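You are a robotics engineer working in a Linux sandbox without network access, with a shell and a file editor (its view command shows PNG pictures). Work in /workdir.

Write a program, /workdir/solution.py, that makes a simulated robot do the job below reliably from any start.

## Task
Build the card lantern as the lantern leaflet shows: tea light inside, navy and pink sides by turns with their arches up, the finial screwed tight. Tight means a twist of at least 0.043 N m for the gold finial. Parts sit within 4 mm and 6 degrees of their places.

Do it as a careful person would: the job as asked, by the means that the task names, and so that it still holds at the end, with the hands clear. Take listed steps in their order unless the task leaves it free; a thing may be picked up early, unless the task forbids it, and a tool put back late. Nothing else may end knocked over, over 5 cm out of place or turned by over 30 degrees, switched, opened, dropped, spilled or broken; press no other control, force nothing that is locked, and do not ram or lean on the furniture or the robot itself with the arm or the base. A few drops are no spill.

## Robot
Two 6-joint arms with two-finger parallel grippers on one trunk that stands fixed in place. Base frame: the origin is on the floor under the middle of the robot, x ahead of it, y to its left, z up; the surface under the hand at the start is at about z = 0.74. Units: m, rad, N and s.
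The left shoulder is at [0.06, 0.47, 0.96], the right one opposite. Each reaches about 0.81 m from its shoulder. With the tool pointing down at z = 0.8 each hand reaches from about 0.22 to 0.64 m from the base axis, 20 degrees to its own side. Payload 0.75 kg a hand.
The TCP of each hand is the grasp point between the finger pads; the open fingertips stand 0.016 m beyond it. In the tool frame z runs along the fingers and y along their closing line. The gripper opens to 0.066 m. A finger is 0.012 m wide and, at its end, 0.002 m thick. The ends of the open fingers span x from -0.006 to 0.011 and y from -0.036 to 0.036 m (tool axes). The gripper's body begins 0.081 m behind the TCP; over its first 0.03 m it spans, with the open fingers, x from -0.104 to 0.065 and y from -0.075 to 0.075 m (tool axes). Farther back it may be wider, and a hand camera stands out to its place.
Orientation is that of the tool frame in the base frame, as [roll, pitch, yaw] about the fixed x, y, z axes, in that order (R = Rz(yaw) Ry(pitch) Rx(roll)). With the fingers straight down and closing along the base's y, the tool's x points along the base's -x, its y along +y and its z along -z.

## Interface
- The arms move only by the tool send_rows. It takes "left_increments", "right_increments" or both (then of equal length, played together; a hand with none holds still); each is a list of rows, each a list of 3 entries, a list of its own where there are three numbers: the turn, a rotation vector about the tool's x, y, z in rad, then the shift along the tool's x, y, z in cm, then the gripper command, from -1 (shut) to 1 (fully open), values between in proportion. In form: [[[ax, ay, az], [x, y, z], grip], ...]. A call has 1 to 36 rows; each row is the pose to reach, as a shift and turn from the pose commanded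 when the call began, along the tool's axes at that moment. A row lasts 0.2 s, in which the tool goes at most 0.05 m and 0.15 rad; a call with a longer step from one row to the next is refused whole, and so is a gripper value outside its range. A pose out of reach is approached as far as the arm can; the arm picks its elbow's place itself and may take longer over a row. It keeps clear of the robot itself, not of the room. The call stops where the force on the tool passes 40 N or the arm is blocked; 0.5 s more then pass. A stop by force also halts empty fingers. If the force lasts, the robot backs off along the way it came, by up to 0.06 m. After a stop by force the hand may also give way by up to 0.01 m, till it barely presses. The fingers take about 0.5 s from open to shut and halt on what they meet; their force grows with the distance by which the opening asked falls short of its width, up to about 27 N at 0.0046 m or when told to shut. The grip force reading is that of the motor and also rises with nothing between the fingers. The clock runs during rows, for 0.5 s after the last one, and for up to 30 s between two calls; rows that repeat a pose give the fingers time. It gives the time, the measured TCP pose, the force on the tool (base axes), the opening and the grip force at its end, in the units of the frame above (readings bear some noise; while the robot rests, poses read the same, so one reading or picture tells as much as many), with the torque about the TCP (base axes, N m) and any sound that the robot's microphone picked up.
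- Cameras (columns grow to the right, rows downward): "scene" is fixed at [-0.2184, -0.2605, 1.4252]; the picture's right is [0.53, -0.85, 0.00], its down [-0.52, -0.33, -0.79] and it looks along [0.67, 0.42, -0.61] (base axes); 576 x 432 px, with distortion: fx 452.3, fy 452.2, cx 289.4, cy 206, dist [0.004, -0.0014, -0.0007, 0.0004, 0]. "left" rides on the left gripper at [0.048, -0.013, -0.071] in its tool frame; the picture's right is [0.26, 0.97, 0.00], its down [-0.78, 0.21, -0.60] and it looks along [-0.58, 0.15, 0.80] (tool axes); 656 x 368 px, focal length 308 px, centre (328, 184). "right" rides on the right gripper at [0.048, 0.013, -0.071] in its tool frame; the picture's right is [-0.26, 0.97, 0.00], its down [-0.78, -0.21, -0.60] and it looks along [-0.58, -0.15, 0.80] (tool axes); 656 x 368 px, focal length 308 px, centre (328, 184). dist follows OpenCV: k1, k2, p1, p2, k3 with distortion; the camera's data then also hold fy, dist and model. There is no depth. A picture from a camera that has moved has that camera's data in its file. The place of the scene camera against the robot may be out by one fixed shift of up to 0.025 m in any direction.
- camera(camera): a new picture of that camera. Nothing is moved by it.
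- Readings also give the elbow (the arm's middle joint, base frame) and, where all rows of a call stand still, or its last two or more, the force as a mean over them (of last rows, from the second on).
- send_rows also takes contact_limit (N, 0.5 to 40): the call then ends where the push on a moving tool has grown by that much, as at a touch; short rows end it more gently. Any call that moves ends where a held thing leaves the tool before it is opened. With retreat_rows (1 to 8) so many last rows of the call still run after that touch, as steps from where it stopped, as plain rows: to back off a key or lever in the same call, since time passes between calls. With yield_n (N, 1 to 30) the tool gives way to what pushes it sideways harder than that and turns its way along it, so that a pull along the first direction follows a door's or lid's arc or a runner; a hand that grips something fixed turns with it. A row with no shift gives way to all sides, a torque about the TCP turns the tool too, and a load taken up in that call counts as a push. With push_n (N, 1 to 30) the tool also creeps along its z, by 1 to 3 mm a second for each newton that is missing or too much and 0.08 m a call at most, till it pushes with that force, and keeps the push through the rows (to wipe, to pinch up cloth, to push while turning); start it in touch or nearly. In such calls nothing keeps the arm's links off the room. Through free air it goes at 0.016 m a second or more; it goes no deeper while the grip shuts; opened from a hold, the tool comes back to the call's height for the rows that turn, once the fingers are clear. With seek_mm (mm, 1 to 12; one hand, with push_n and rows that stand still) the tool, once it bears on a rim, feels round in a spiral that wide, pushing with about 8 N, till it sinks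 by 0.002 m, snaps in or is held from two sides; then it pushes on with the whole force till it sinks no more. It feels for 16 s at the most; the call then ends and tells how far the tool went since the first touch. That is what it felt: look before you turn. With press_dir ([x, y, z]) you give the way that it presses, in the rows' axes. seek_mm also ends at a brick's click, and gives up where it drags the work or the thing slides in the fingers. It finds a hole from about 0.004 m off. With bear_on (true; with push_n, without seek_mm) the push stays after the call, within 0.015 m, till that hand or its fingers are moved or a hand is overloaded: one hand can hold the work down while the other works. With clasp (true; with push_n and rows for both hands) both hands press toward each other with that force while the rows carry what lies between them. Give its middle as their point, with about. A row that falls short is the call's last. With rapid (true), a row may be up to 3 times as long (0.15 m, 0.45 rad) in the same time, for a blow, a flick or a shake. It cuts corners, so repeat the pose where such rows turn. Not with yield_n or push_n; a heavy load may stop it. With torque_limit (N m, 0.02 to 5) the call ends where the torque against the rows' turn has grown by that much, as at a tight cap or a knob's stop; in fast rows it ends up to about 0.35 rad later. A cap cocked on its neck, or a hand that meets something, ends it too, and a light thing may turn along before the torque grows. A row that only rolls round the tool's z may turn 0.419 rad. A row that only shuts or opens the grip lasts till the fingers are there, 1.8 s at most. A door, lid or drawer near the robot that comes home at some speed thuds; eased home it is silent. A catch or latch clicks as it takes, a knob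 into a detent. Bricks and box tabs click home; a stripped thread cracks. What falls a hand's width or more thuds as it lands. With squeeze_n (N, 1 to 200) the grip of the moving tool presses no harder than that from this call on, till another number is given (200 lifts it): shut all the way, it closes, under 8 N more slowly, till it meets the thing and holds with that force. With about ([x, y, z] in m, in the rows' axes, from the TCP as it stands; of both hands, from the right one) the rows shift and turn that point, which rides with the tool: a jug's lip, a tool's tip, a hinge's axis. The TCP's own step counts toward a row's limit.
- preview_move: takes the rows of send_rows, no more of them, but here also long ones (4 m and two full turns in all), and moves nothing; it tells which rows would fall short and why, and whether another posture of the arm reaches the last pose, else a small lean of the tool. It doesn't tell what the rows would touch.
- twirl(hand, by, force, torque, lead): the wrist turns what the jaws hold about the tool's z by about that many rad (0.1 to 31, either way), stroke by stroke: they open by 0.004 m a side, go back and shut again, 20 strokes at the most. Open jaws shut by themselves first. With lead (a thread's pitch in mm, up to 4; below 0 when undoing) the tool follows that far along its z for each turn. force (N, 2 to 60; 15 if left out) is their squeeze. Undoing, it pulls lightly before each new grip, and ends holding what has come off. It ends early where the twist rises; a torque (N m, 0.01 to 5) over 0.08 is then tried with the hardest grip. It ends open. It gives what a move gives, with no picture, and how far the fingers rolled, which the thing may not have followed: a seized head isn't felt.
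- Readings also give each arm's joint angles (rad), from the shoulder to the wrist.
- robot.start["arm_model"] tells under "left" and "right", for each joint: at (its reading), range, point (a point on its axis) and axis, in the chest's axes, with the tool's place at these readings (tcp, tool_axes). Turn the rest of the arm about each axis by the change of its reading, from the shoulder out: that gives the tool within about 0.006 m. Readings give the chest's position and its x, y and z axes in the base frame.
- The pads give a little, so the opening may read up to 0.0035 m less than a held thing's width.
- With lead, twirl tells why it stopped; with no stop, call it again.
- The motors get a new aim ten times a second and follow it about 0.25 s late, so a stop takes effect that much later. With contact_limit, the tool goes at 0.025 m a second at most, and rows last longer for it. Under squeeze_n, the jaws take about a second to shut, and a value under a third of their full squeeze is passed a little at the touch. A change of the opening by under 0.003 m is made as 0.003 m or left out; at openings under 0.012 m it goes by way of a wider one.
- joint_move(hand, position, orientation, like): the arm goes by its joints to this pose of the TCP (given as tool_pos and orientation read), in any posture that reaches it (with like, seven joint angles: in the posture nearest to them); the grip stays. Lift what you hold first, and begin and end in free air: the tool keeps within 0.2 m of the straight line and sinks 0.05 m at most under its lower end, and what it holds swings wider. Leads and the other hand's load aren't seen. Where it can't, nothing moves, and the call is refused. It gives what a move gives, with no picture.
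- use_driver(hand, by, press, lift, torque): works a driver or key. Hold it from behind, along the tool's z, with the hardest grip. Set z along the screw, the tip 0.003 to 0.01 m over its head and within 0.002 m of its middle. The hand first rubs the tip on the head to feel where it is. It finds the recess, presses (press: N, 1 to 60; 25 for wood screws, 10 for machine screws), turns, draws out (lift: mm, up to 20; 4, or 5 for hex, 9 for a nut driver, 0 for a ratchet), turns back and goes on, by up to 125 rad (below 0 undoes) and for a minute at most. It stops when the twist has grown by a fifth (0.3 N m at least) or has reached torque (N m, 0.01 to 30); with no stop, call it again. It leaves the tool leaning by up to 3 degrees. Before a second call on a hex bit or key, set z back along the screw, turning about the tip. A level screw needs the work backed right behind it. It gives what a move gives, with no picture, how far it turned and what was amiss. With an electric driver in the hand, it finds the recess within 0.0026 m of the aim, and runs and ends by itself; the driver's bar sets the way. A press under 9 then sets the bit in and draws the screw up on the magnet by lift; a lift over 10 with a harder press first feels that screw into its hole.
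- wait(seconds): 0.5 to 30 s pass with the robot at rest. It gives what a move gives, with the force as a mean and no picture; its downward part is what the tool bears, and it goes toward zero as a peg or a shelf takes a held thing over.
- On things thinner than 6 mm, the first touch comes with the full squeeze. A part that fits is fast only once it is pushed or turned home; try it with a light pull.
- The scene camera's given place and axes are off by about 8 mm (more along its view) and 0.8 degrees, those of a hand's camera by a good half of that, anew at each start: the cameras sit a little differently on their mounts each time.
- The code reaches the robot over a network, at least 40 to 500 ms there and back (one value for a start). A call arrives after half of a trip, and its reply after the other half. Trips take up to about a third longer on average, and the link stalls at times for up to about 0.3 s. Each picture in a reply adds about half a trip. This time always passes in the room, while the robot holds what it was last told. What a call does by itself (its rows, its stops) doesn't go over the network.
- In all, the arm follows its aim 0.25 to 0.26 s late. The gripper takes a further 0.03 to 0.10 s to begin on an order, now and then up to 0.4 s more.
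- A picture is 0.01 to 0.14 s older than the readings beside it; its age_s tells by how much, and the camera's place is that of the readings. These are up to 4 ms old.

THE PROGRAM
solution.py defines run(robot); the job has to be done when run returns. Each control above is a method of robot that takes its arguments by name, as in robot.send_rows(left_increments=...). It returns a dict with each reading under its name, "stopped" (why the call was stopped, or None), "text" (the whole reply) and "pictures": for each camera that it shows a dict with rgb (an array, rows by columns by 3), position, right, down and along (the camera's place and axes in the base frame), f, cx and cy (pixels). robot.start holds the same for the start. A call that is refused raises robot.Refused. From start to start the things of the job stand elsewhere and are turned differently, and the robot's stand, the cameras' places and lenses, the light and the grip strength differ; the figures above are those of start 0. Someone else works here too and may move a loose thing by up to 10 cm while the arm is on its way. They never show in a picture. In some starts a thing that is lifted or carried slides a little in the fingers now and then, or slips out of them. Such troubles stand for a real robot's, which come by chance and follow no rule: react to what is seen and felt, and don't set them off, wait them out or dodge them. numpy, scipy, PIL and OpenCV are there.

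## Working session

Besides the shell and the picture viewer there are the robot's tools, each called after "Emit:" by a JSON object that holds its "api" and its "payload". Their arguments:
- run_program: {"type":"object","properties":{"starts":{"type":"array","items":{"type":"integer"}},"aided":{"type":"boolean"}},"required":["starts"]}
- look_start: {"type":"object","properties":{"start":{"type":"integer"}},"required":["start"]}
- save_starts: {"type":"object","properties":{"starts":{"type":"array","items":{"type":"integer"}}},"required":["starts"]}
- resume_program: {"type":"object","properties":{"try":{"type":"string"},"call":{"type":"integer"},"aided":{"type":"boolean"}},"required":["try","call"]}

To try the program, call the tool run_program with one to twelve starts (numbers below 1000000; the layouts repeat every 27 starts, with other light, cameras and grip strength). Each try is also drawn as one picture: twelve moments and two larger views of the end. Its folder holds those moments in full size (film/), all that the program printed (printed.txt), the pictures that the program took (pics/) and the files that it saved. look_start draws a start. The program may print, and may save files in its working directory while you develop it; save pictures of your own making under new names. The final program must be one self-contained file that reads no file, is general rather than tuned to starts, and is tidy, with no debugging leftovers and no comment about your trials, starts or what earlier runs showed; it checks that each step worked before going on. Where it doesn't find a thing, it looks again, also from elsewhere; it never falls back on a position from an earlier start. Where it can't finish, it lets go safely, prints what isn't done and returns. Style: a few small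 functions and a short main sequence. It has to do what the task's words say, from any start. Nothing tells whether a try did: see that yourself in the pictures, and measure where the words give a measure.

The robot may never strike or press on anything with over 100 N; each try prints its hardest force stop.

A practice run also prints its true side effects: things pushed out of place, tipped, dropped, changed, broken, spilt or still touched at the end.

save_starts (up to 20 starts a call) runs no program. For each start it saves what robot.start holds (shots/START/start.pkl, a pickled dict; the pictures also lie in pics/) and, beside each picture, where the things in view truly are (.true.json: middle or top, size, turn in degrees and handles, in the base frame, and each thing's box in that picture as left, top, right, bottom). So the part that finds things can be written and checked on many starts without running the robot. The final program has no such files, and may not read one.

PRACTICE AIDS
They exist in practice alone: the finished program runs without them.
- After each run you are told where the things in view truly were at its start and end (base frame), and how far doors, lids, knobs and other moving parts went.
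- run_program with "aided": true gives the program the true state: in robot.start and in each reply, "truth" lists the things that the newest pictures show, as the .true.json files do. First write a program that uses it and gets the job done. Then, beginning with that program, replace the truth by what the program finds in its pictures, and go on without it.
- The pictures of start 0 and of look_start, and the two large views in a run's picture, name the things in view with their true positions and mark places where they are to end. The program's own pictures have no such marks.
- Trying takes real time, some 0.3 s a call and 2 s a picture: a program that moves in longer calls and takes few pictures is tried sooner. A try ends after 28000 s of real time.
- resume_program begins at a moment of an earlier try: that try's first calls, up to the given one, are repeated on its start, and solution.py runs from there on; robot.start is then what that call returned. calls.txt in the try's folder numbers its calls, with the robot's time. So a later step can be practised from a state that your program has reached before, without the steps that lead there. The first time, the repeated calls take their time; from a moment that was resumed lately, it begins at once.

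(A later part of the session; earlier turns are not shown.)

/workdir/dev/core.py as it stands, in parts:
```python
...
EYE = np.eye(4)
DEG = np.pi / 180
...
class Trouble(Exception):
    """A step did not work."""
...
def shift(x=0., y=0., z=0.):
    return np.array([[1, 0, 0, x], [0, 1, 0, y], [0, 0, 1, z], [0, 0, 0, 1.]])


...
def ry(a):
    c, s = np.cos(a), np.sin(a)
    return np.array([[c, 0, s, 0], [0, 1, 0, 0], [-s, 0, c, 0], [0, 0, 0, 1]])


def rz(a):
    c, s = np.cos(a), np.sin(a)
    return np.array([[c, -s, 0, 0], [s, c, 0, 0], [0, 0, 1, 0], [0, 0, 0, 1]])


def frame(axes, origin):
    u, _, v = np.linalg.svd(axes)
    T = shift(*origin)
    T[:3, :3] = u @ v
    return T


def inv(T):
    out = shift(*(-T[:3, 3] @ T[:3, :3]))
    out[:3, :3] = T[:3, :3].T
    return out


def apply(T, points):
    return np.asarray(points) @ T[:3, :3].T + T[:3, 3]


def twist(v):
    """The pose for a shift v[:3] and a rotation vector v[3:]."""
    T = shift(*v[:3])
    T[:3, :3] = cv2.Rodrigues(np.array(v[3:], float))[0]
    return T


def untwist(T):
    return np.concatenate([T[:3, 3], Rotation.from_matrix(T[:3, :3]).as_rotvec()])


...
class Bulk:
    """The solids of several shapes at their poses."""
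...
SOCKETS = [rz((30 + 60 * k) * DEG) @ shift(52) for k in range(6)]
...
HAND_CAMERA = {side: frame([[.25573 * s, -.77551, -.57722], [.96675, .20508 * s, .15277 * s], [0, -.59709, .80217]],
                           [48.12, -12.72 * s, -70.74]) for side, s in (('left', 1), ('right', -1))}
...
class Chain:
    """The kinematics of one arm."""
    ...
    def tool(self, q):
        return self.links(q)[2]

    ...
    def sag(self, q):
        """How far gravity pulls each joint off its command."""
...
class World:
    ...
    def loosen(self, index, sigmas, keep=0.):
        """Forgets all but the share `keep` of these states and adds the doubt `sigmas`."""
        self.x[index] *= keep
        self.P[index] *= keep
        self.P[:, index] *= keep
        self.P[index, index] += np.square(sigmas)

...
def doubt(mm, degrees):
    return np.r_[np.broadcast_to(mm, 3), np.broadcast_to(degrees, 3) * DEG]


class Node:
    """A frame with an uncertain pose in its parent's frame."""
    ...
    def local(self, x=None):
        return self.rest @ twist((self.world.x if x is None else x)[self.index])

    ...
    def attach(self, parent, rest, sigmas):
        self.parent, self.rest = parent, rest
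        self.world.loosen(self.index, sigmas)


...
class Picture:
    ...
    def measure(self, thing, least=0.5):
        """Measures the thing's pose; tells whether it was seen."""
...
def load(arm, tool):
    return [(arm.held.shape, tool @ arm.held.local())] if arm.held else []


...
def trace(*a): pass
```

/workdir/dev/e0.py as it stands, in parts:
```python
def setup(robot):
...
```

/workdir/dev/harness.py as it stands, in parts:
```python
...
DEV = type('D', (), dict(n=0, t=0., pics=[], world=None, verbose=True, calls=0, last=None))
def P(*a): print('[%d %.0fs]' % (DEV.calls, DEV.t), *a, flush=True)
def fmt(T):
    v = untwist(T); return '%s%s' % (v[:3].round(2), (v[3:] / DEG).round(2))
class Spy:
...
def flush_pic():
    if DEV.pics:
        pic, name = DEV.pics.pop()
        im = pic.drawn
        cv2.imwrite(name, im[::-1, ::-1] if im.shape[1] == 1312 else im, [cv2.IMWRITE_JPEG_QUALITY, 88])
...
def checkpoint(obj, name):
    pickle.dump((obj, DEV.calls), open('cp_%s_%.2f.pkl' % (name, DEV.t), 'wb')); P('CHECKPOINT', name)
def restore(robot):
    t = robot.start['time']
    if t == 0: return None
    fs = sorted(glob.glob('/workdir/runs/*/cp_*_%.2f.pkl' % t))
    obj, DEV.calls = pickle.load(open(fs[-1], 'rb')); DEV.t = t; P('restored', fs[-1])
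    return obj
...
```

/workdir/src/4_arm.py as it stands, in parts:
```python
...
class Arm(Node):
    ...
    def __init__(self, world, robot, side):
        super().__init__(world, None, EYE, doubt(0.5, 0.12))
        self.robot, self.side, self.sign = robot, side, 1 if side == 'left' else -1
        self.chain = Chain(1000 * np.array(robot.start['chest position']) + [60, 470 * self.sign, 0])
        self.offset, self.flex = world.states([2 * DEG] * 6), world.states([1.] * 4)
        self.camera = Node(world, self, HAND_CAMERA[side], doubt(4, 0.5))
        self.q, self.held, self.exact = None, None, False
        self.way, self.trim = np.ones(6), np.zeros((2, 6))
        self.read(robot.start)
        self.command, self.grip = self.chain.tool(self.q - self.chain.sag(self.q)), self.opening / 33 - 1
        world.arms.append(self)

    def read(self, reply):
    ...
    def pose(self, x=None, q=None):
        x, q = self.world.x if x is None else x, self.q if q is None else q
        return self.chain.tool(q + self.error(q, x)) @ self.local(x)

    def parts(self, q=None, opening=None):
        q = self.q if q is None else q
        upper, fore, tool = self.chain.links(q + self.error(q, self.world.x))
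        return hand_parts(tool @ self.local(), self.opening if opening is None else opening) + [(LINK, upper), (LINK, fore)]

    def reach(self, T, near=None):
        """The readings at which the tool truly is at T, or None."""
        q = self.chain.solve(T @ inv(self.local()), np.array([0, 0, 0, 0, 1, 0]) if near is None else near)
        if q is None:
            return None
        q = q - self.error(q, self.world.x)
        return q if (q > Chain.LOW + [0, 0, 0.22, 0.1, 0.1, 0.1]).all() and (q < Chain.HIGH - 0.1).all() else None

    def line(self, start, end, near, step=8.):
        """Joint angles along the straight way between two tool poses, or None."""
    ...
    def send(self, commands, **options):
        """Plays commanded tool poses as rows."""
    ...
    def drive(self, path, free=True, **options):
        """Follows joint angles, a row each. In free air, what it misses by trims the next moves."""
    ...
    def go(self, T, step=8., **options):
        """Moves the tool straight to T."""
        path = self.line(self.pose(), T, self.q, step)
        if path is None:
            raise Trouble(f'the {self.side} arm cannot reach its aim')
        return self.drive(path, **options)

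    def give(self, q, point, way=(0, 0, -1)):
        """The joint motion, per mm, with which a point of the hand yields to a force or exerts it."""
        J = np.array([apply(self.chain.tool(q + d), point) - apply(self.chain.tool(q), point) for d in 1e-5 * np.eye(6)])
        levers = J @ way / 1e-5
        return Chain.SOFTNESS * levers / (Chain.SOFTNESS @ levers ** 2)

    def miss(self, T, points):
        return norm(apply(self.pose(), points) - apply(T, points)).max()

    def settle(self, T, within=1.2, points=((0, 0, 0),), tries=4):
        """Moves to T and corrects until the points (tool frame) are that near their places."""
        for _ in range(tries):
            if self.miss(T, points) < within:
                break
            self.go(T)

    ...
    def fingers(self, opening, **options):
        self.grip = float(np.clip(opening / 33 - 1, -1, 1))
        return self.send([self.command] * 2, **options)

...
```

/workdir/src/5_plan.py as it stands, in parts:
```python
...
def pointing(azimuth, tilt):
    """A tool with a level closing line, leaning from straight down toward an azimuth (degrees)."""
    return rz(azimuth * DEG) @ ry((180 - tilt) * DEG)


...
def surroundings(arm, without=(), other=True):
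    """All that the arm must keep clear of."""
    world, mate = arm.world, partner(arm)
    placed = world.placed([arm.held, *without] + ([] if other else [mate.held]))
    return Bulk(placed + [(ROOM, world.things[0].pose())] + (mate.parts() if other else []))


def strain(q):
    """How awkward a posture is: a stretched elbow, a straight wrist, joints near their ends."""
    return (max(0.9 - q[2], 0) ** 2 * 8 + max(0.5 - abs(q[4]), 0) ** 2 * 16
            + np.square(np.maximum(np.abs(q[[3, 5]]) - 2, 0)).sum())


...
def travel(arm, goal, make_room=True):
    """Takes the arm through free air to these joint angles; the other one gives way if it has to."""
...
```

```bash
cd /workdir; cat src/5_plan.py dev/harness.py dev/e0.py dev/e2.py mk.py; head -c 6000 runs/018_start0/printed.txt
```

```text
# -------------------------------------------------------------------- planning

def pointing(azimuth, tilt):
    """A tool with a level closing line, leaning from straight down toward an azimuth (degrees)."""
    return rz(azimuth * DEG) @ ry((180 - tilt) * DEG)


def partner(arm):
    return next(a for a in arm.world.arms if a is not arm)


def load(arm, tool):
    return [(arm.held.shape, tool @ arm.held.local())] if arm.held else []


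def body(arm, q, opening=None):
    return Bulk(arm.parts(q, opening) + load(arm, arm.pose(q=q)))


def surroundings(arm, without=(), other=True):
    """All that the arm must keep clear of."""
    world, mate = arm.world, partner(arm)
    placed = world.placed([arm.held, *without] + ([] if other else [mate.held]))
    return Bulk(placed + [(ROOM, world.things[0].pose())] + (mate.parts() if other else []))


def strain(q):
    """How awkward a posture is: a stretched elbow, a straight wrist, joints near their ends."""
    return (max(0.9 - q[2], 0) ** 2 * 8 + max(0.5 - abs(q[4]), 0) ** 2 * 16
            + np.square(np.maximum(np.abs(q[[3, 5]]) - 2, 0)).sum())


def between(arm, a, b, step):
    count = int(np.abs(b - a) @ [550, 550, 450, 200, 250, 100] / step / 1.5) + 1
    return [a + (b - a) * k / count for k in range(1, count + 1)]


def route(arm, goal, margin=25.):
    """Joint angles to pass on a free way to the goal, or None."""
    room = surroundings(arm)
    ends = [(arm.pose(q=q)[:3, 3], room.gap(body(arm, q))) for q in (arm.q, goal)]

    def free(a, b):
        for q in sorted(between(arm, a, b, 14), key=lambda _: RNG.random()):
            at = arm.pose(q=q)[:3, 3]
            if room.gap(body(arm, q)) < min(margin, *(0.7 * gap - 1 + 0.1 * norm(at - p) for p, gap in ends)):
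                return False
        return True

    def exits(q):
        T, found = arm.pose(q=q), [q]
        back = unit((arm.chain.shoulder - T[:3, 3]) * [1, 1, 0])
        for up, far in ((60, 0), (50, 50), (130, 0), (130, 60), (20, 120), (130, 130), (220, 130)):
            via = arm.reach(shift(*(far * back + [0, 0, up])) @ T, q)
            if via is not None and np.abs(via - q).max() < 1.5 and free(q, via):
                found.append(via)
        return found

    def length(way):
        return np.abs(np.diff(way, axis=0) * [3, 3, 2, 1, 1, 0.5]).max(1).sum()

    if free(arm.q, goal):
        return [goal]
    pairs = sorted(product(exits(arm.q), exits(goal)), key=lambda p: length([arm.q, *p, goal]))
    for middle in ([], [home(arm)]):
        for a, b in pairs:
            way = [a, *middle, b]
            if all(free(p, q) for p, q in zip(way, way[1:])):
                return [q for p, q in zip([arm.q, *way], [*way, goal]) if q is not p]
    return None


def home(arm):
    return arm.reach(shift(330, 330 * arm.sign, 1050) @ pointing(-25 * arm.sign, 15))


def travel(arm, goal, make_room=True):
    """Takes the arm through free air to these joint angles; the other one gives way if it has to."""
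    if not arm.exact:
        arm.jump(arm.q)
    crowded = Bulk(partner(arm).parts()).gap(body(arm, goal)) < 30
    way = None if crowded and make_room else route(arm, goal)
    if way is None and make_room:
        travel(partner(arm), home(partner(arm)), False)
        way = route(arm, goal)
    if way is None:
        raise Trouble(f'no free way for the {arm.side} arm')
    trace('route', arm, way)
    arm.trim *= 0.3
    path = [q for a, b in zip([arm.q, *way], way) for q in [*between(arm, a, b, 36), b]]
    if arm.drive(path[:-1])['stopped']:
        raise Trouble(f'the {arm.side} arm was stopped on its way')
    if np.abs(arm.q - goal).max() > 0.3:
        arm.jump(goal)


def information(lens, T, thing, others, origin):
    """What a picture would tell about a thing at T, for twists of the frame `origin` of the camera."""
    found = lens.visible(thing.shape, T, others, 6.)
    if len(found[0]) < 10:
        return np.zeros((6, 6))
    J = (found[3][:, None] @ lens.flow(origin, apply(inv(origin) @ T, found[1])))[:, 0]
    return J.T * lens.weights(thing.shape, T, *found) @ J


def views(arm, focus, distances=(170, 220, 280), clear=None):
    """Free postures from which the arm's camera looks at a point."""
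    room, camera = surroundings(arm), HAND_CAMERA[arm.side]
    for azimuth, tilt, distance, low in product(range(-100, 101, 20), (0, 20, 35, 50), distances, (0, 0.35)):
        ray = distance * unit(np.array([0, -low, 1]))
        T = shift(*focus) @ pointing(azimuth - 30 * arm.sign, tilt) @ shift(*-apply(camera, ray))
        q = arm.reach(T)
        if q is not None and strain(q) < 1.5:
            hand = body(arm, q, 66)
            if room.gap(hand) > 20 and (clear is None or clear.gap(hand) > 20):
                yield q


def observe(arm, thing, reference, points, wanted, clear=None, most=3):
    """Looks from the most telling places until these points of a thing are known against the reference."""
    world, arms, lens = arm.world, lever(np.array(points, float)), Lens(308, (328, 184), (656, 368))

    def spread(S):
        return np.sqrt(np.einsum('nij,jk,nik->', arms, S, arms) / len(arms))

    def outlook(q):
        back = inv(arm.pose(q=q) @ arm.camera.local())
        H = [information(lens, back @ t.pose(), t, Bulk([(s, back @ T) for s, T in rest[t] + arm.parts(q, 66)]),
                         back @ thing.pose()) for t in (thing, reference)]
        joint = H[0] - H[0] @ np.linalg.solve(H[0] + H[1] + np.diag(doubt(1, 0.2) ** -2), H[0])
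        return spread(np.linalg.solve(np.eye(6) + S @ joint, S)) * (1 + 0.1 * norm(q - arm.q) + 0.1 * strain(q))

    used, seen = [], False
    for _ in range(most):
        J = world.relative(reference, thing)[1]
        S = J @ world.P @ J.T
        trace('spread', thing, spread(S))
        if seen and spread(S) < wanted:
            break
        rest = {t: world.placed([t]) + partner(arm).parts() for t in (thing, reference)}
        focus = apply(thing.pose(), np.mean(points, 0))
        for q in sorted((q for q in views(arm, focus, clear=clear) if all(norm(q - u) > 0.3 for u in used)), key=outlook):
            if route(arm, q):
                travel(arm, q, False)
                used.append(q)
                picture = arm.picture()
                if reference is not world.things[0]:
                    picture.measure(world.things[0])
                picture.measure(reference)
                seen |= picture.measure(thing)
                break
    return seen

# ---- development harness
import pickle, time, os, glob, sys
np.set_printoptions(precision=2, suppress=True, linewidth=170)
DEV = type('D', (), dict(n=0, t=0., pics=[], world=None, verbose=True, calls=0, last=None))
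def P(*a): print('[%d %.0fs]' % (DEV.calls, DEV.t), *a, flush=True)
def fmt(T):
    v = untwist(T); return '%s%s' % (v[:3].round(2), (v[3:] / DEG).round(2))
class Spy:
    def __init__(s, robot): s._r = robot; s.start = robot.start; s.Refused = robot.Refused
    def __getattr__(s, name):
        f = getattr(s._r, name)
        def g(**kw):
            DEV.calls += 1
            r = f(**kw); DEV.t = r.get('time', DEV.t); DEV.last = {**(DEV.last or {}), **r}
            return r
        return g
    def __reduce__(s): return (dict, ())
def overlay(pic):
    im = cv2.resize(pic.rgb.astype('uint8')[:, :, ::-1], None, fx=2, fy=2, interpolation=cv2.INTER_CUBIC)
    back = inv(pic.camera.pose())
    for t in getattr(pic, 'done', []):
        for p in pic.lens.visible(t.shape, back @ t.pose(), pic.others(t), 5.)[2]:
            cv2.circle(im, (int(round(2 * p[0] + 0.5)), int(round(2 * p[1] + 0.5))), 1, (0, 0, 255), -1)
    return im
def flush_pic():
    if DEV.pics:
        pic, name = DEV.pics.pop()
        im = pic.drawn
        cv2.imwrite(name, im[::-1, ::-1] if im.shape[1] == 1312 else im, [cv2.IMWRITE_JPEG_QUALITY, 88])
_measure = Picture.measure
def measure(pic, thing, *a, **k):
    if not hasattr(pic, 'done'):
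        flush_pic(); pic.done = []; DEV.n += 1; pic.tag = 'v%04d' % DEV.calls; DEV.pics.append((pic, pic.tag + '.jpg'))
        pickle.dump((pic.world, pic.camera, pic.rgb.astype('uint8'), pic.lens), open(pic.tag + '.pkl', 'wb'))
    ok = _measure(pic, thing, *a, **k)
    pic.done.append(thing); pic.drawn = overlay(pic)
    return ok
Picture.measure = measure
def trace(kind, *a):
    if kind == 'fit':
        pic, thing, share, T, S, fit = a
        if fit and share > 0:
            d = untwist(inv(T) @ fit[0])
            P('  fit', getattr(pic.camera.parent, 'side', 'scene'), thing.name, 'share %.2f m%.0f' % (share, d @ np.linalg.solve(S + 1e-12 * np.eye(6), d)), fmt(inv(T) @ fit[0]))
        else: P('  fit', thing.name, 'unseen')
    elif kind == 'reply':
        arm, r = a
        odd = [k for k in r if not k.startswith(('left_', 'right_', 'chest')) and k not in ('stopped', 'text', 'time', 'pictures', 'truth') and 'joints allow' not in k]
        if r.get('stopped') or odd: P('  reply', arm.side, r.get('stopped'), {k: r[k] for k in odd})
    elif kind == 'route': P('  route', a[0].side, len(a[1]), a[1][-1])
    elif kind == 'spread': P('  spread', a[0].name, '%.2f' % a[1])
    else: P(kind, *a)
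def checkpoint(obj, name):
    pickle.dump((obj, DEV.calls), open('cp_%s_%.2f.pkl' % (name, DEV.t), 'wb')); P('CHECKPOINT', name)
def restore(robot):
    t = robot.start['time']
    if t == 0: return None
    fs = sorted(glob.glob('/workdir/runs/*/cp_*_%.2f.pkl' % t))
    obj, DEV.calls = pickle.load(open(fs[-1], 'rb')); DEV.t = t; P('restored', fs[-1])
    return obj
_me = type(sys)('lantern'); _me.__dict__.update(globals()); sys.modules['lantern'] = _me
for _k, _v in list(globals().items()):
    if isinstance(_v, type) and _v.__module__ == __name__: _v.__module__ = 'lantern'
def setup(robot):
    w=World(); arms={s:Arm(w,robot,s) for s in('left','right')}
    tr={t['name']:t for t in robot.start['truth']}
    y0=1000*tr['crown ring']['centre'][1]-205
    board=Thing(w,'board',BOARD,None,shift(502,y0,750),doubt([3,3,3],[.1,.1,.5]))
    for k,T in enumerate(STAND): Thing(w,f'post{k}',POST,board,T,doubt([.3,.3,.1],[1,1,2]))
    for k,T in enumerate(RACK): Thing(w,f'card{k}',CARD,board,T@ry(-1.3*DEG),doubt([.5,1,.1],[.2,1.5,1]))
    Thing(w,'ring',RING,board,RING_REST,doubt([1,1,.2],[.2,.2,1]))
    for n,s,k in(('roof',ROOF,'lantern roof'),('tea',TEA_LIGHT,'battery tea light'),('finial',FINIAL,'gold finial')):
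        c=tr[k]['centre']; Thing(w,n,s,board,shift(1000*c[0]-502,1000*c[1]-y0)@rz((tr[k]['yaw']-30)*DEG*(n=='roof')),doubt([2,2,.2],[.2,.2,3]))
    for a in arms.values():
        if not a.exact: a.jump(a.q)
    for a in arms.values(): travel(a,home(a),False)
    for a in arms.values():
        for az,tilt,d in((30,0,300),(80,10,230),(-10,5,250),(50,35,230)):
            for far in (0,40,80):
                T=board.pose()@shift(0,40*a.sign)@pointing(-az*a.sign,tilt)@shift(*-apply(HAND_CAMERA[a.side],[0,0,d+far]))
                q=a.reach(T)
                if q is not None and surroundings(a).gap(body(a,q))>30:
                    travel(a,q); p=a.picture(); p.measure(board); break
        travel(a,home(a)); sd=np.sqrt(np.diag(w.P))
        P('off',w.x[a.offset]/DEG,sd[a.offset]/DEG,'mount',w.x[a.camera.index]/doubt(1,1),sd[a.camera.index]/doubt(1,1))
    return w
def grasps_post():
    for k,h,tilt in product(range(6),(60,75,90,105),(20,35,50,65,78)):
        yield rz(120*DEG*(k//2))@shift(-1.5,0,h)@pointing(90+180*(k%2),tilt),0.02*h
def options(arm,thing,goals,grasps,opening):
    room=surroundings(arm,[thing],False); out=[]; T0=thing.pose()
    def check(T,up):
        q=arm.reach(T)
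        if q is None: return None
        a,b=arm.line(T,T@shift(z=-40),q,20),arm.line(T,shift(z=up)@T,q,20)
        if not(a and b): return None
        gap=min(room.gap(Bulk(arm.parts(x,opening))) for x in (q,a[0],a[-1],b[-1]))
        return (max(strain(x) for x in(q,a[-1],b[-1]))+max(12-gap,0)**2/20,q,gap) if gap>3 else None
    for G,cost in grasps:
        if Bulk([(PALM,G)]).gap(Bulk([(thing.shape,EYE)]))<5: continue
        a=check(T0@G,35)
        if a:
            for goal in goals:
                b=check(goal@G,25)
                if b: out.append((cost+a[0]+b[0],G,goal,a[1:],b[1:]))
    return sorted(out,key=lambda o:o[0])
def run(robot):
    robot=Spy(robot); w,goal=restore(robot)
    L,R=w.arms; L.robot=R.robot=robot; board=w.things[0]; post=L.held
    for a in w.arms: a.way,a.trim=np.ones(6),np.zeros((2,6))
    c=unit(inv(post.local())[:3,3]*[1,1,0]); a=round(np.arctan2(c[1],c[0])/(60*DEG))*60*DEG; F=rz(a); P(c,a/DEG)
    def off(): return untwist(inv(board.pose()@goal@F)@post.pose()@F)/doubt(1,1)
    foot=lambda tag='': P(tag,'foot',off(),'F',DEV.last['left_contact_force'],L.opening)
    at=lambda h,u=0,v=0,t=0: board.pose()@goal@F@shift(u,v,h)@ry(t*DEG)@inv(F)@inv(post.local())
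    def rows(spec):
        out=[]
        for h,u,v,t,s in spec:
            q=L.reach(at(h,u,v,t),L.q); out.append(q+s*L.give(q,post.local()[:3,3]))
        return out
    try:
        L.go(at(24),4)
        for k in range(14):
            v0=(0,1,-1,0,1.5,-1.5,0)[k%7]; tl=4 if k<7 else 6
            L.go(at(23,-3,v0,tl),4); L.go(at(19,-3,v0,tl),2); o0=off()[:3]
            L.drive(rows([(h,-3,v0,tl,0) for h in(17,15.5)]+[(14,-3,v0,tl,s) for s in(0,2,4)]),False); o1=off()[:3]
            L.drive(rows([(14,u,v0+1.2*np.sin(i*1.2),tl,4) for i,u in enumerate(np.linspace(-3,5,14))]),False); o2=off()[:3]
            L.drive(rows([(14-8*f,3*(1-f),v0+0.7*np.sin(f*12),tl*(1-f),3) for f in np.linspace(0,1,8)]),False); o3=off()
            P(k,v0,o0,o1,o2,o3,'IN' if o3[2]<11 else '')
            if k==13 and o3[2]<11: break
            L.go(at(22),3,free=False)
            if k==6: p=R.picture(); p.measure(board); p.measure(post); foot()
        else: return
        L.go(at(0),1.5,free=False); foot('down')
        for s in(5,10,20,30):
            q=L.reach(at(0),L.q); g=L.give(q,post.local()[:3,3]); r=L.drive([q+s*g]*3,False); foot('press %d'%s)
        L.way*=0; L.drive([L.q.copy()]*2,False); L.way+=1; foot('relax')
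        checkpoint((w,goal),'in')
        L.fingers(34); L.go(L.pose()@shift(z=-40),4)
        post.attach(board,goal,doubt([.5,.5,3],2)); L.held=None
        p=R.picture(); p.measure(board); p.measure(post); foot()
        observe(R,post,board,[[0,0,121]],0.05,most=2); foot()
    finally: flush_pic()
import sys,glob
src=''.join(open(f).read() for f in sorted(glob.glob('/workdir/src/[0-9]*.py')))
open('/workdir/dev/core.py','w').write(src+'\ndef trace(*a): pass\n')
if len(sys.argv)>1:
    if sys.argv[1]=='final':
        import re
        open('/workdir/solution.py','w').write(re.sub(r'(?m)^ *trace\(.*\n','',src).rstrip()+'\n')
    else:
        open('/workdir/solution.py','w').write(src+'\n'+''.join(open(f).read() for f in ['/workdir/dev/harness.py']+sys.argv[1:]))
[48 135s] restored /workdir/runs/011_start0/cp_ready_135.30.pkl
[48 135s] [ 0.78 -0.63  0.  ] -59.99999999999999
[54 145s] 0 0 [-3.24  1.43 16.88] [-1.01 -0.98 13.7 ] [ 0.13  0.81 11.44] [0.65 1.36 0.59 0.21 0.31 0.31] IN
[60 157s] 1 1 [-3.94 -1.13 22.3 ] [-2.86 -1.15 13.66] [ 2.96  0.67 13.96] [ 3.35 -1.25 13.79 -0.87 -0.18  0.52] 
[66 167s] 2 -1 [-3.53 -2.24 17.4 ] [-1.92 -1.45 13.4 ] [ 5.39 -0.11 14.12] [ 5.23 -2.88 13.69 -0.56 -0.04  0.21] 
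[72 178s] 3 0 [-2.38 -0.41 20.05] [-3.19 -0.98 13.47] [ 1.51  0.57 14.02] [ 1.45 -2.77 13.32 -0.89  0.09  0.57] 
[78 189s] 4 1.5 [-1.2  -1.22 20.36] [-3.9   2.66 13.67] [ 2.72  0.7  13.99] [ 2.41 -0.11 13.   -0.59  0.06  0.49] 
[84 200s] 5 -1.5 [-4.86  0.83 16.12] [-3.51 -1.47 13.4 ] [ 4.54 -2.12 13.17] [ 3.74 -3.56 12.7  -0.69 -0.18  0.41] 
[90 210s] 6 0 [-2.64 -0.17 17.73] [-2.54  0.54 13.33] [ 1.99  0.56 12.97] [ 2.34 -1.91 12.94 -0.46  0.06  0.13] 
[92 212s]   fit right board share 0.85 m9 [0.69 0.72 0.14][-0.01 -0.01  0.01]
[92 212s]   fit right post0 share 0.50 m18 [ 2.28 -0.15  1.55][-0.04 -0.02 -0.04]
[92 212s]  foot [-0.47  0.22 19.86 -0.06  0.2   0.19] F [17.2, -15.2, -5.3] 13.0
[97 221s] 7 0 [-4.72 -0.56 19.92] [-3.13 -1.01 12.48] [ 3.33  0.95 12.73] [ 3.58 -1.91 12.54 -0.34  0.06  0.26] 
[103 232s] 8 1 [-2.87  1.49 18.05] [-3.5   1.11 12.36] [ 4.42  1.36 12.11] [ 4.17 -0.34 12.16 -0.69  0.06  0.49] 
[109 243s] 9 -1 [-4.3  -0.52 19.62] [-1.95 -0.7  12.03] [ 5.31 -1.43 14.59] [ 4.77 -2.66 11.88 -0.59 -0.04  0.71] 
[115 253s] 10 0 [-2.45  0.6  19.62] [-0.9  -1.61 12.36] [ 2.04  1.08 11.5 ] [ 2.97 -1.42 11.18 -0.76 -0.04  0.55] 
[121 264s] 11 1.5 [-3.79  2.36 14.99] [-2.29 -1.11 14.13] [ 4.09  3.44 11.12] [ 4.52  0.29 10.66 -0.28 -0.12  0.37] IN
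[127 275s] 12 -1.5 [-3.23 -1.08 18.62] [-3.55 -0.95 10.55] [ 3.76 -1.64 13.5 ] [ 3.09 -3.32 10.27 -0.3   0.05  0.56] IN
[133 286s] 13 0 [-2.88  2.12 14.46] [-0.73 -2.84 15.94] [ 3.11  1.84 10.81] [ 2.02 -2.53 10.24 -0.3   0.15  0.37] IN
[134 288s] down foot [-0.22 -7.34  8.87 -1.57  0.03  0.29] F [13.7, -12.1, 6.3] 13.0
[135 290s] press 5 foot [-0.93 -6.3   8.81 -1.37 -0.68 -0.27] F [1.6, -2.5, 8.7] 13.0
[136 291s] press 10 foot [-1.23 -4.76  8.39 -1.04 -0.36 -0.03] F [-7.4, 3.7, 9.8] 13.0
[137 292s] press 20 foot [-1.3  -4.67  7.48 -0.86 -0.44 -0.24] F [-2.8, 0.5, 14.1] 13.0
[138 293s] press 30 foot [-1.72 -4.51  5.69 -0.86 -0.53 -0.3 ] F [-5.3, 2.2, 15.6] 13.0
[139 294s] relax foot [-1.88 -4.34  5.5  -0.75 -0.44 -0.13] F [-5.7, 3.9, -1.6] 13.0
[139 294s] CHECKPOINT in
[142 298s]   fit right board share 0.87 m4 [-0.05  0.63  0.14][ 0.03 -0.08  0.04]
[142 298s]   fit right post0 share 0.51 m14 [-0.93  0.05  8.09][ 0.12 -3.77 -0.44]
[142 298s]  foot [-0.48 -0.66  8.09  3.32 -1.89 -0.22] F [15.4, -13.4, -3.9] 34.0
[142 298s]   spread post0 3.49
[142 298s]   route right 3 [ 0.48  0.73  1.08  0.63  1.1  -1.27]
[145 312s]   fit right board share 0.86 m3 [-0.17  0.73  0.3 ][-0.    0.14  0.12]
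[145 312s]   fit right post0 share 0.38 m2 [-0.04 -0.58  0.01][ 0.58 -0.    0.5 ]
[145 312s]   spread post0 3.49
[145 312s]   route right 1 [ 0.32  0.65  1.41  1.04  1.03 -1.75]
[147 315s]   fit right board share 0.87 m2 [ 0.76  0.53 -0.01][ 0.06  0.01 -0.08]
[147 315s]   fit right post0 share 0.38 m2 [-0.11 -0.57  0.13][ 0.7  -0.03  0.35]
[147 315s]  foot [-0.48 -0.67  8.09  3.32 -1.89 -0.22] F [7.0, -6.3, -2.7] 34.0
```

```bash
cd /workdir; ls runs/018_start0 runs/018_start0/pics | head -50; cat dev/ld.py dev/jp.py; ls start0/pics pics shots/0 shots/0/pics
```

```text
runs/018_start0:
calls.txt
cp_in_294.40.pkl
film
film.png
pics
printed.txt
solution.py
v0092.jpg
v0092.pkl
v0142.jpg
v0142.pkl
v0145.jpg
v0145.pkl
v0147.jpg
v0147.pkl

runs/018_start0/pics:
120_right.json
120_right.png
176_right.json
176_right.png
180_right.json
180_right.png
182_right.json
182_right.png
import sys,pickle,glob,time; sys.path.insert(0,'/workdir/dev')
import core; sys.modules['lantern']=core
from core import *
np.set_printoptions(precision=2,suppress=True,linewidth=170)
def fmt(T):
    v = untwist(T); return '%s%s' % (v[:3].round(2), (v[3:] / DEG).round(2))
def cp(pat): return pickle.load(open(sorted(glob.glob('/workdir/runs/'+pat))[-1],'rb'))[0]
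def pic(pat):
    w,cam,rgb,lens=pickle.load(open(sorted(glob.glob('/workdir/runs/'+pat))[-1],'rb'))
    return Picture(cam,dict(rgb=rgb,f=lens.focal,cx=lens.centre[0]+.5,cy=lens.centre[1]+.5))
import sys,cv2,glob,numpy as np
run=glob.glob('/workdir/runs/%s*'%sys.argv[1])[0]; sc=float(sys.argv[2]); cols=int(sys.argv[3]); ims=[]
for a in sys.argv[4:]:
    v=[int(x) for x in a.split(',')]; im=cv2.imread(run+'/v%04d.jpg'%v[0])
    if len(v)>1: im=im[v[2]:v[2]+v[4],v[1]:v[1]+v[3]]
    im=cv2.resize(im,None,fx=sc,fy=sc,interpolation=cv2.INTER_AREA if sc<1 else cv2.INTER_CUBIC); cv2.putText(im,str(v[0]),(5,20),0,.6,(0,255,255),2); ims.append(im)
h,w=max(i.shape[0] for i in ims),max(i.shape[1] for i in ims)
ims=[np.pad(i,((0,h-i.shape[0]),(0,w-i.shape[1]),(0,0))) for i in ims]
while len(ims)%cols: ims.append(np.zeros_like(ims[0]))
cv2.imwrite('/workdir/dev/a.png',np.vstack([np.hstack(ims[i:i+cols]) for i in range(0,len(ims),cols)]))
pics:

shots/0:
pics
start.pkl

shots/0/pics:
000_left.json
000_left.png
000_left.true.json
000_right.json
000_right.png
000_right.true.json
000_scene.json
000_scene.png
000_scene.true.json

start0/pics:
000_left.json
000_left.png
000_right.json
000_right.png
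000_scene.json
000_scene.png
```

View /workdir/start0/pics/000_scene.png

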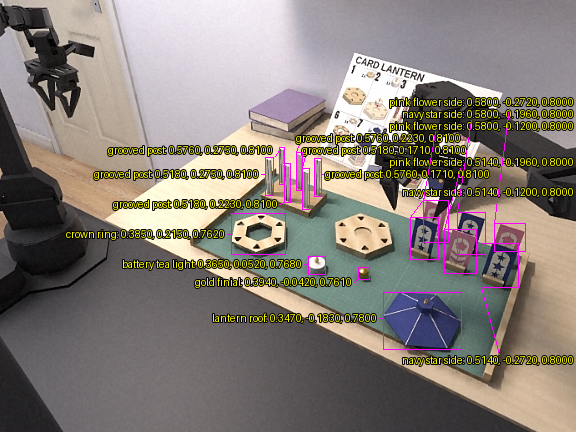

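```bash
cd /workdir; python -c "
import json
d=json.load(open('shots/0/pics/000_scene.true.json'))
print(type(d)); 
for t in (d if isinstance(d,list) else d.get('things',d))[:40]: print(t)
" | cut -c1-400; tail -c 2500 runs/018_start0/printed.txt; sed -n 1,5p runs/018_start0/calls.txt | cut -c1-300
```

```text
<class 'dict'>
{'name': 'grooved post', 'centre': [0.518, 0.171, 0.81], 'size': [0.014, 0.016, 0.121], 'yaw': -60.0, 'tilt': 0, 'foot_top_z': [0.75, 0.871], 'box': [302, 168, 309, 209]}
{'name': 'grooved post', 'centre': [0.518, 0.223, 0.81], 'size': [0.014, 0.016, 0.121], 'yaw': -60.0, 'tilt': 0, 'foot_top_z': [0.75, 0.871], 'box': [284, 163, 290, 202]}
{'name': 'grooved post', 'centre': [0.518, 0.275, 0.81], 'size': [0.014, 0.016, 0.121], 'yaw': -60.0, 'tilt': 0, 'foot_top_z': [0.75, 0.871], 'box': [265, 157, 273, 195]}
{'name': 'grooved post', 'centre': [0.576, 0.171, 0.81], 'size': [0.014, 0.016, 0.121], 'yaw': -60.0, 'tilt': 0, 'foot_top_z': [0.75, 0.871], 'box': [314, 158, 321, 196]}
{'name': 'grooved post', 'centre': [0.576, 0.223, 0.81], 'size': [0.014, 0.016, 0.121], 'yaw': -60.0, 'tilt': 0, 'foot_top_z': [0.75, 0.871], 'box': [296, 152, 302, 190]}
{'name': 'grooved post', 'centre': [0.576, 0.275, 0.81], 'size': [0.014, 0.016, 0.121], 'yaw': -60.0, 'tilt': 0, 'foot_top_z': [0.75, 0.871], 'box': [279, 147, 284, 184]}
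{'name': 'navy star side', 'centre': [0.514, -0.12, 0.8], 'size': [0.046, 0.002, 0.1], 'yaw': -90.0, 'tilt': 1, 'foot_top_z': [0.75, 0.85], 'box': [410, 217, 438, 259]}
{'name': 'pink flower side', 'centre': [0.514, -0.196, 0.8], 'size': [0.046, 0.002, 0.1], 'yaw': -90.0, 'tilt': 1, 'foot_top_z': [0.75, 0.85], 'box': [444, 229, 476, 273]}
{'name': 'navy star side', 'centre': [0.514, -0.272, 0.8], 'size': [0.046, 0.002, 0.1], 'yaw': -90.0, 'tilt': 1, 'foot_top_z': [0.75, 0.85], 'box': [481, 243, 518, 287]}
{'name': 'pink flower side', 'centre': [0.58, -0.12, 0.8], 'size': [0.046, 0.002, 0.1], 'yaw': -90.0, 'tilt': 1, 'foot_top_z': [0.75, 0.85], 'box': [423, 200, 448, 242]}
{'name': 'navy star side', 'centre': [0.58, -0.196, 0.8], 'size': [0.046, 0.002, 0.1], 'yaw': -90.0, 'tilt': 1, 'foot_top_z': [0.75, 0.85], 'box': [457, 212, 485, 254]}
{'name': 'pink flower side', 'centre': [0.58, -0.272, 0.8], 'size': [0.046, 0.002, 0.1], 'yaw': -90.0, 'tilt': 1, 'foot_top_z': [0.75, 0.85], 'box': [494, 223, 525, 251]}
{'name': 'battery tea light', 'centre': [0.365, 0.052, 0.768], 'size': [0.037, 0.037, 0.036], 'yaw': -90.0, 'tilt': 0, 'foot_top_z': [0.75, 0.786], 'box': [308, 256, 325, 274]}
{'name': 'crown ring', 'centre': [0.385, 0.215, 0.762], 'size': [0.136, 0.118, 0.007], 'yaw': -90.0, 'tilt': 0, 'foot_top_z': [0.759, 0.766], 'box': [231, 213, 285, 254]}
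{'name': 'lantern roof', 'centre': [0.347, -0.183, 0.78], 'size': [0.142, 0.123, 0.06], 'yaw': 177.0, 'tilt': 0, 'foot_top_z': [0.75, 0.81], 'handles': [[0.347, -0.183, 0.795]], 'box': [383, 292, 461, 349]}
{'name': 'gold finial', 'centre': [0.394, -0.042, 0.761], 'size': [0.022, 0.022, 0.022], 'yaw': 132.0, 'tilt': 0, 'foot_top_z': [0.75, 0.772], 'box': [358, 267, 369, 279]}
99  0.56 12.97] [ 2.34 -1.91 12.94 -0.46  0.06  0.13] 
[92 212s]   fit right board share 0.85 m9 [0.69 0.72 0.14][-0.01 -0.01  0.01]
[92 212s]   fit right post0 share 0.50 m18 [ 2.28 -0.15  1.55][-0.04 -0.02 -0.04]
[92 212s]  foot [-0.47  0.22 19.86 -0.06  0.2   0.19] F [17.2, -15.2, -5.3] 13.0
[97 221s] 7 0 [-4.72 -0.56 19.92] [-3.13 -1.01 12.48] [ 3.33  0.95 12.73] [ 3.58 -1.91 12.54 -0.34  0.06  0.26] 
[103 232s] 8 1 [-2.87  1.49 18.05] [-3.5   1.11 12.36] [ 4.42  1.36 12.11] [ 4.17 -0.34 12.16 -0.69  0.06  0.49] 
[109 243s] 9 -1 [-4.3  -0.52 19.62] [-1.95 -0.7  12.03] [ 5.31 -1.43 14.59] [ 4.77 -2.66 11.88 -0.59 -0.04  0.71] 
[115 253s] 10 0 [-2.45  0.6  19.62] [-0.9  -1.61 12.36] [ 2.04  1.08 11.5 ] [ 2.97 -1.42 11.18 -0.76 -0.04  0.55] 
[121 264s] 11 1.5 [-3.79  2.36 14.99] [-2.29 -1.11 14.13] [ 4.09  3.44 11.12] [ 4.52  0.29 10.66 -0.28 -0.12  0.37] IN
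[127 275s] 12 -1.5 [-3.23 -1.08 18.62] [-3.55 -0.95 10.55] [ 3.76 -1.64 13.5 ] [ 3.09 -3.32 10.27 -0.3   0.05  0.56] IN
[133 286s] 13 0 [-2.88  2.12 14.46] [-0.73 -2.84 15.94] [ 3.11  1.84 10.81] [ 2.02 -2.53 10.24 -0.3   0.15  0.37] IN
[134 288s] down foot [-0.22 -7.34  8.87 -1.57  0.03  0.29] F [13.7, -12.1, 6.3] 13.0
[135 290s] press 5 foot [-0.93 -6.3   8.81 -1.37 -0.68 -0.27] F [1.6, -2.5, 8.7] 13.0
[136 291s] press 10 foot [-1.23 -4.76  8.39 -1.04 -0.36 -0.03] F [-7.4, 3.7, 9.8] 13.0
[137 292s] press 20 foot [-1.3  -4.67  7.48 -0.86 -0.44 -0.24] F [-2.8, 0.5, 14.1] 13.0
[138 293s] press 30 foot [-1.72 -4.51  5.69 -0.86 -0.53 -0.3 ] F [-5.3, 2.2, 15.6] 13.0
[139 294s] relax foot [-1.88 -4.34  5.5  -0.75 -0.44 -0.13] F [-5.7, 3.9, -1.6] 13.0
[139 294s] CHECKPOINT in
[142 298s]   fit right board share 0.87 m4 [-0.05  0.63  0.14][ 0.03 -0.08  0.04]
[142 298s]   fit right post0 share 0.51 m14 [-0.93  0.05  8.09][ 0.12 -3.77 -0.44]
[142 298s]  foot [-0.48 -0.66  8.09  3.32 -1.89 -0.22] F [15.4, -13.4, -3.9] 34.0
[142 298s]   spread post0 3.49
[142 298s]   route right 3 [ 0.48  0.73  1.08  0.63  1.1  -1.27]
[145 312s]   fit right board share 0.86 m3 [-0.17  0.73  0.3 ][-0.    0.14  0.12]
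[145 312s]   fit right post0 share 0.38 m2 [-0.04 -0.58  0.01][ 0.58 -0.    0.5 ]
[145 312s]   spread post0 3.49
[145 312s]   route right 1 [ 0.32  0.65  1.41  1.04  1.03 -1.75]
[147 315s]   fit right board share 0.87 m2 [ 0.76  0.53 -0.01][ 0.06  0.01 -0.08]
[147 315s]   fit right post0 share 0.38 m2 [-0.11 -0.57  0.13][ 0.7  -0.03  0.35]
[147 315s]  foot [-0.48 -0.67  8.09  3.32 -1.89 -0.22] F [7.0, -6.3, -2.7] 34.0
1 0.8 s joint_move
2 1.6 s joint_move
3 7.0 s send_rows
4 12.8 s send_rows
5 18.4 s send_rows
```

```bash
cd /workdir; python dev/jp.py 018 1 1 92; python -c "
import cv2
im=cv2.imread('dev/a.png'); print(im.shape)"
```

```text
(736, 1312, 3)
```

View /workdir/dev/a.png

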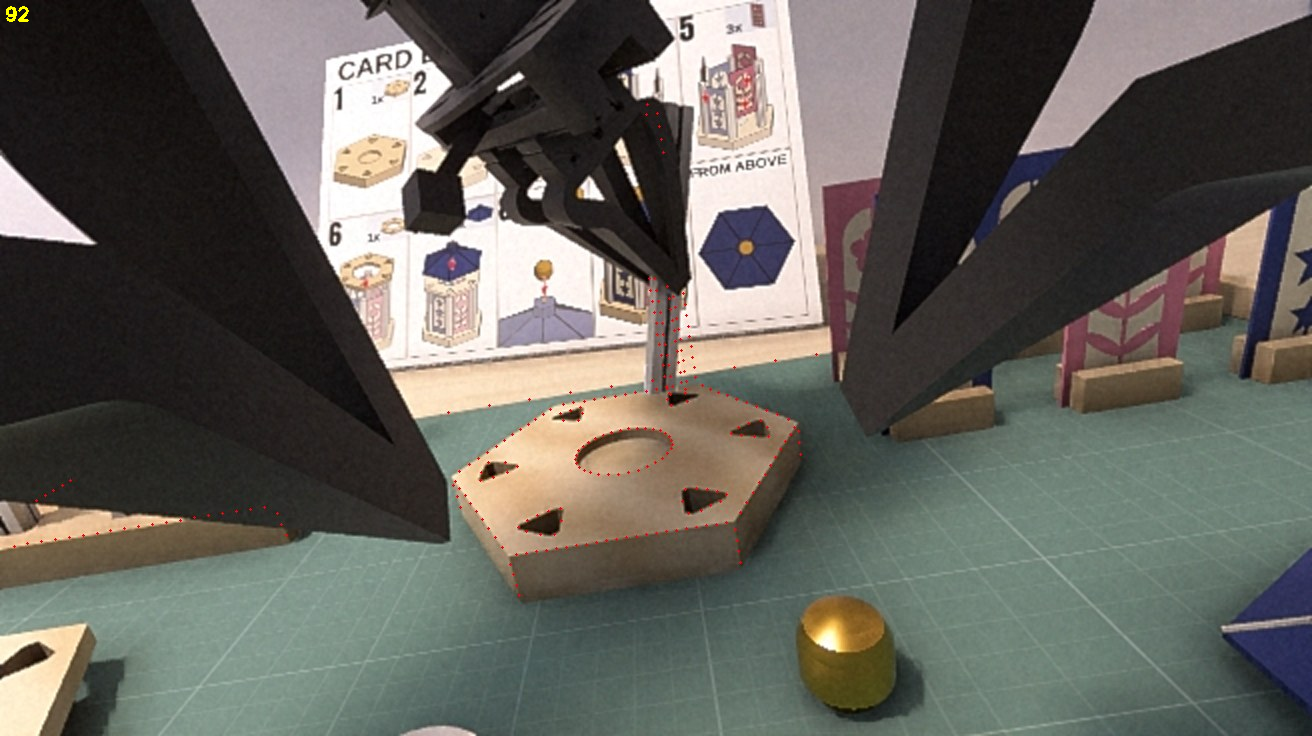

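```bash
cd /workdir; python - <<'E'
import re
p='src/4_arm.py'; s=open(p).read()
s=s.replace("""        self.camera = Node(world, self, HAND_CAMERA[side], doubt(4, 0.5))
""","""        self.camera = Node(world, self, HAND_CAMERA[side], doubt(4, 0.5))
        self.pads = Node(world, self, EYE, doubt(0, 0))
""")
a=s.index("    def give("); b=s.index("    def miss(")
s=s[:a]+'''    def exert(self, q, point, force):
        """How far to command the joints beyond q for a force (N) at a point of the tool frame."""
        J = np.array([apply(self.chain.tool(q + d), point) - apply(self.chain.tool(q), point) for d in 1e-5 * np.eye(6)])
        return Chain.SOFTNESS * (J @ force) / 10

    def hold(self):
        """The pose of the held thing in the tool frame."""
        return self.pads.local() @ self.held.local()

'''+s[b:]
open(p,'w').write(s)
p='src/5_plan.py'; s=open(p).read()
s=s.replace("tool @ arm.held.local())","tool @ arm.hold())")
open(p,'w').write(s)
E
cat > src/6_hands.py <<'E'

# -------------------------------------------------------------------- handling

def look(arm, *things):
    """Measures the board and these things in one picture; tells whether all the things were seen."""
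    picture = arm.picture()
    picture.measure(arm.world.things[0])
    return all([picture.measure(thing) for thing in things])


def awkwardness(arm, room, T, opening, lift):
    """The cost of coming to a tool pose along the fingers and leaving it upward, or None."""
    q = arm.reach(T)
    ways = q is not None and [arm.line(T, end, q, 20) for end in (T @ shift(z=-40), shift(z=lift) @ T)]
    if not ways or not all(ways):
        return None
    postures = [q, *ways[0], ways[1][-1]]
    gap = min(room.gap(Bulk(arm.parts(p, opening))) for p in postures)
    return max(strain(p) for p in postures) + max(10 - gap, 0) ** 2 / 30 if gap > 2 else None


def options(arm, thing, poses, grasps, opening, lift):
    """The grasps, with their costs, that work with the thing at one of these poses."""
    room = surroundings(arm, [thing], False)
    costs = [(awkwardness(arm, room, T @ G, opening, lift), k, T) for k, (G, _) in enumerate(grasps) for T in poses]
    return {k: (cost, T) for cost, k, T in sorted((c for c in costs if c[0] is not None), key=lambda c: -c[0])}


def grab(arm, thing, G, width):
    """Shuts the fingers, which turns the thing flat between them, and checks the hold."""
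    arm.fingers(0)
    trace('grab', thing.name, arm.opening)
    if not width - 4.5 < arm.opening < width + 2:
        raise Trouble(f'the {thing.name} is not between the fingers')
    error = untwist(inv(arm.pose()) @ thing.pose() @ G) * [1, 0, 1, 0, 1, 0]
    arm.pads.attach(arm, EYE, doubt([1.5, 0.3, 1.5], [0.7, 2, 0.7]))
    thing.attach(arm.pads, twist(error) @ inv(G), doubt(0.05, 0.05))
    arm.held = thing


def pick(arm, thing, G, width, opening, lift):
    arm.fingers(opening)
    travel(arm, arm.reach(thing.pose() @ G @ shift(z=-40)))
    if not look(arm, thing):
        raise Trouble(f'the {thing.name} is not where it was')
    arm.go(thing.pose() @ G, 5)
    arm.settle(thing.pose() @ G, 1.5)
    grab(arm, thing, G, width)
    arm.go(shift(z=lift) @ arm.pose(), 4, free=False)


def inspect(arm, slip=1.):
    """Measures anew how the thing lies in the fingers."""
    for doubted in (slip, 3):
        arm.world.loosen(arm.pads.index, doubted * doubt([0.7, 0.1, 0.7], [0.3, 1.5, 0.3]), 1)
        if look(arm, arm.held):
            return
    raise Trouble(f'the {arm.held.name} is not seen in the fingers')


def guide(arm, steps, point=(0, 0, 0)):
    """Leads the held thing through (pose, force) steps; the force acts at a point of it."""
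    hold, q, path = arm.hold(), arm.q, []
    for T, force in steps:
        q = arm.reach(T @ inv(hold), q)
        if q is None:
            raise Trouble(f'the {arm.side} arm cannot reach its aim')
        path.append(q + arm.exert(q, apply(hold, point), np.array(force, float)))
    return arm.drive(path, False)


def carry(arm, T, step=5., **options):
    return arm.go(T @ inv(arm.hold()), step, **options)


def release(arm, opening, sigmas):
    """Relaxes, lets go and draws back along the fingers."""
    board, thing = arm.world.things[0], arm.held
    arm.send([arm.chain.tool(arm.q - arm.chain.sag(arm.q))] * 2)
    thing.attach(board, inv(board.pose()) @ thing.pose(), sigmas)
    arm.held = None
    arm.fingers(opening)
    arm.go(arm.pose() @ shift(z=-40), 5)
E
cat > dev/e3.py <<'E'
def post_grasps():
    return [(rz(120*DEG*(k//2))@shift(-1.5,0,h)@pointing(90+180*(k%2),tilt),0.03*h) for k,h,tilt in product(range(6),(38,46,60),(35,42,50,58))]
def insert_post(arm,post,goal):
    board=arm.world.things[0]
    c=inv(arm.hold())[:3,3]; y=inv(arm.hold())[:3,1]
    a=max((60,180,300),key=lambda a:abs(y@rz(a*DEG)[:3,0])); F=rz(a*DEG)
    def off(): return untwist(inv(board.pose()@goal@F)@post.pose()@F)/doubt(1,1)
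    at=lambda h,u=0,v=0,t=0: board.pose()@goal@F@shift(u,v,h)@ry(t*DEG)@inv(F)
    travel(arm,arm.reach(at(45,-4.5,0,11)@inv(arm.hold())))
    for k in range(5):
        carry(arm,at(22,-4.5,0,11),4); inspect(arm); P('hover',off())
        carry(arm,at(19,-4.5,0,11),2); P('hover',off())
        fw=at(0)[:3,:3]@F[:3,0]; dn=np.array([0,0,-1.])
        steps=[(at(h,-4.5,0,11),0*dn) for h in (17,15.5,14.5)]+[(at(14,-4.5,0,11),f*dn) for f in(.5,1.2,1.5)]
        guide(arm,steps); P(' dip',off())
        steps=[(at(14,u,0,11),1.5*dn) for u in(-3.5,-2.5,-1.5,-.5)]+[(at(13,0,0,11),1.5*dn+f*fw) for f in(.3,.6,1,1)]
        guide(arm,steps); P(' vee',off())
        steps=[(at(13-9*f,0,0,11*(1-f)),2*dn+(1-f/2)*fw) for f in np.linspace(0,1,10)]+[(at(h),2*dn) for h in(3,2,1,0)]
        guide(arm,steps); P(' up',off())
        if off()[2]<7: break
    else: raise Trouble('no')
    for f in(4,8,12):
        guide(arm,[(at(0),f*dn)]*3); P(' press',f,off(),DEV.last[arm.side+'_contact_force'])
    guide(arm,[(at(0),0*dn)]*3); inspect(arm); P(' seen',off())
    release(arm,30,doubt([.5,.5,1],2)); look(arm,post); P(' free',off())
def run(robot):
    robot=Spy(robot); w=restore(robot)
    try:
        if w is None: w=setup(robot); checkpoint(w,'setup')
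        L,R=w.arms; L.robot=R.robot=robot; board=w.things[0]
        left=[t for t in w.things if t.name.startswith('post')]
        for k in(5,4,0,3,1,2):
            t0=time.time(); goal=SOCKETS[k]@shift(z=4); grasps=post_grasps()
            goals=[board.pose()@goal@rz(120*DEG*j) for j in range(3)]
            there=options(L,left[0],goals[:1],grasps,30,40)
            there={(g%24)+24*j:(c,(j-g//24)%3) for g,(c,_) in sorted(there.items(),key=lambda i:-i[1][0]) for j in range(3)}
            best=min((c+there[g][0]+grasps[g][1],g,i) for i,p in enumerate(left) for g,(c,_) in options(L,p,[p.pose()],grasps,30,30).items() if g in there)
            post=left.pop(best[2]); G=grasps[best[1]][0]; goal=goal@rz(-120*DEG*there[best[1]][1])
            P('PLAN',k,post.name,best,fmt(G),'%.1fs'%(time.time()-t0))
            pick(L,post,G,14,30,30); inspect(L); P('hold',fmt(L.hold()@G))
            insert_post(L,post,goal)
            checkpoint(w,'post%d'%k)
    finally: flush_pic()
E
python mk.py dev/e0.py dev/e3.py
```

```text
(no output)
```

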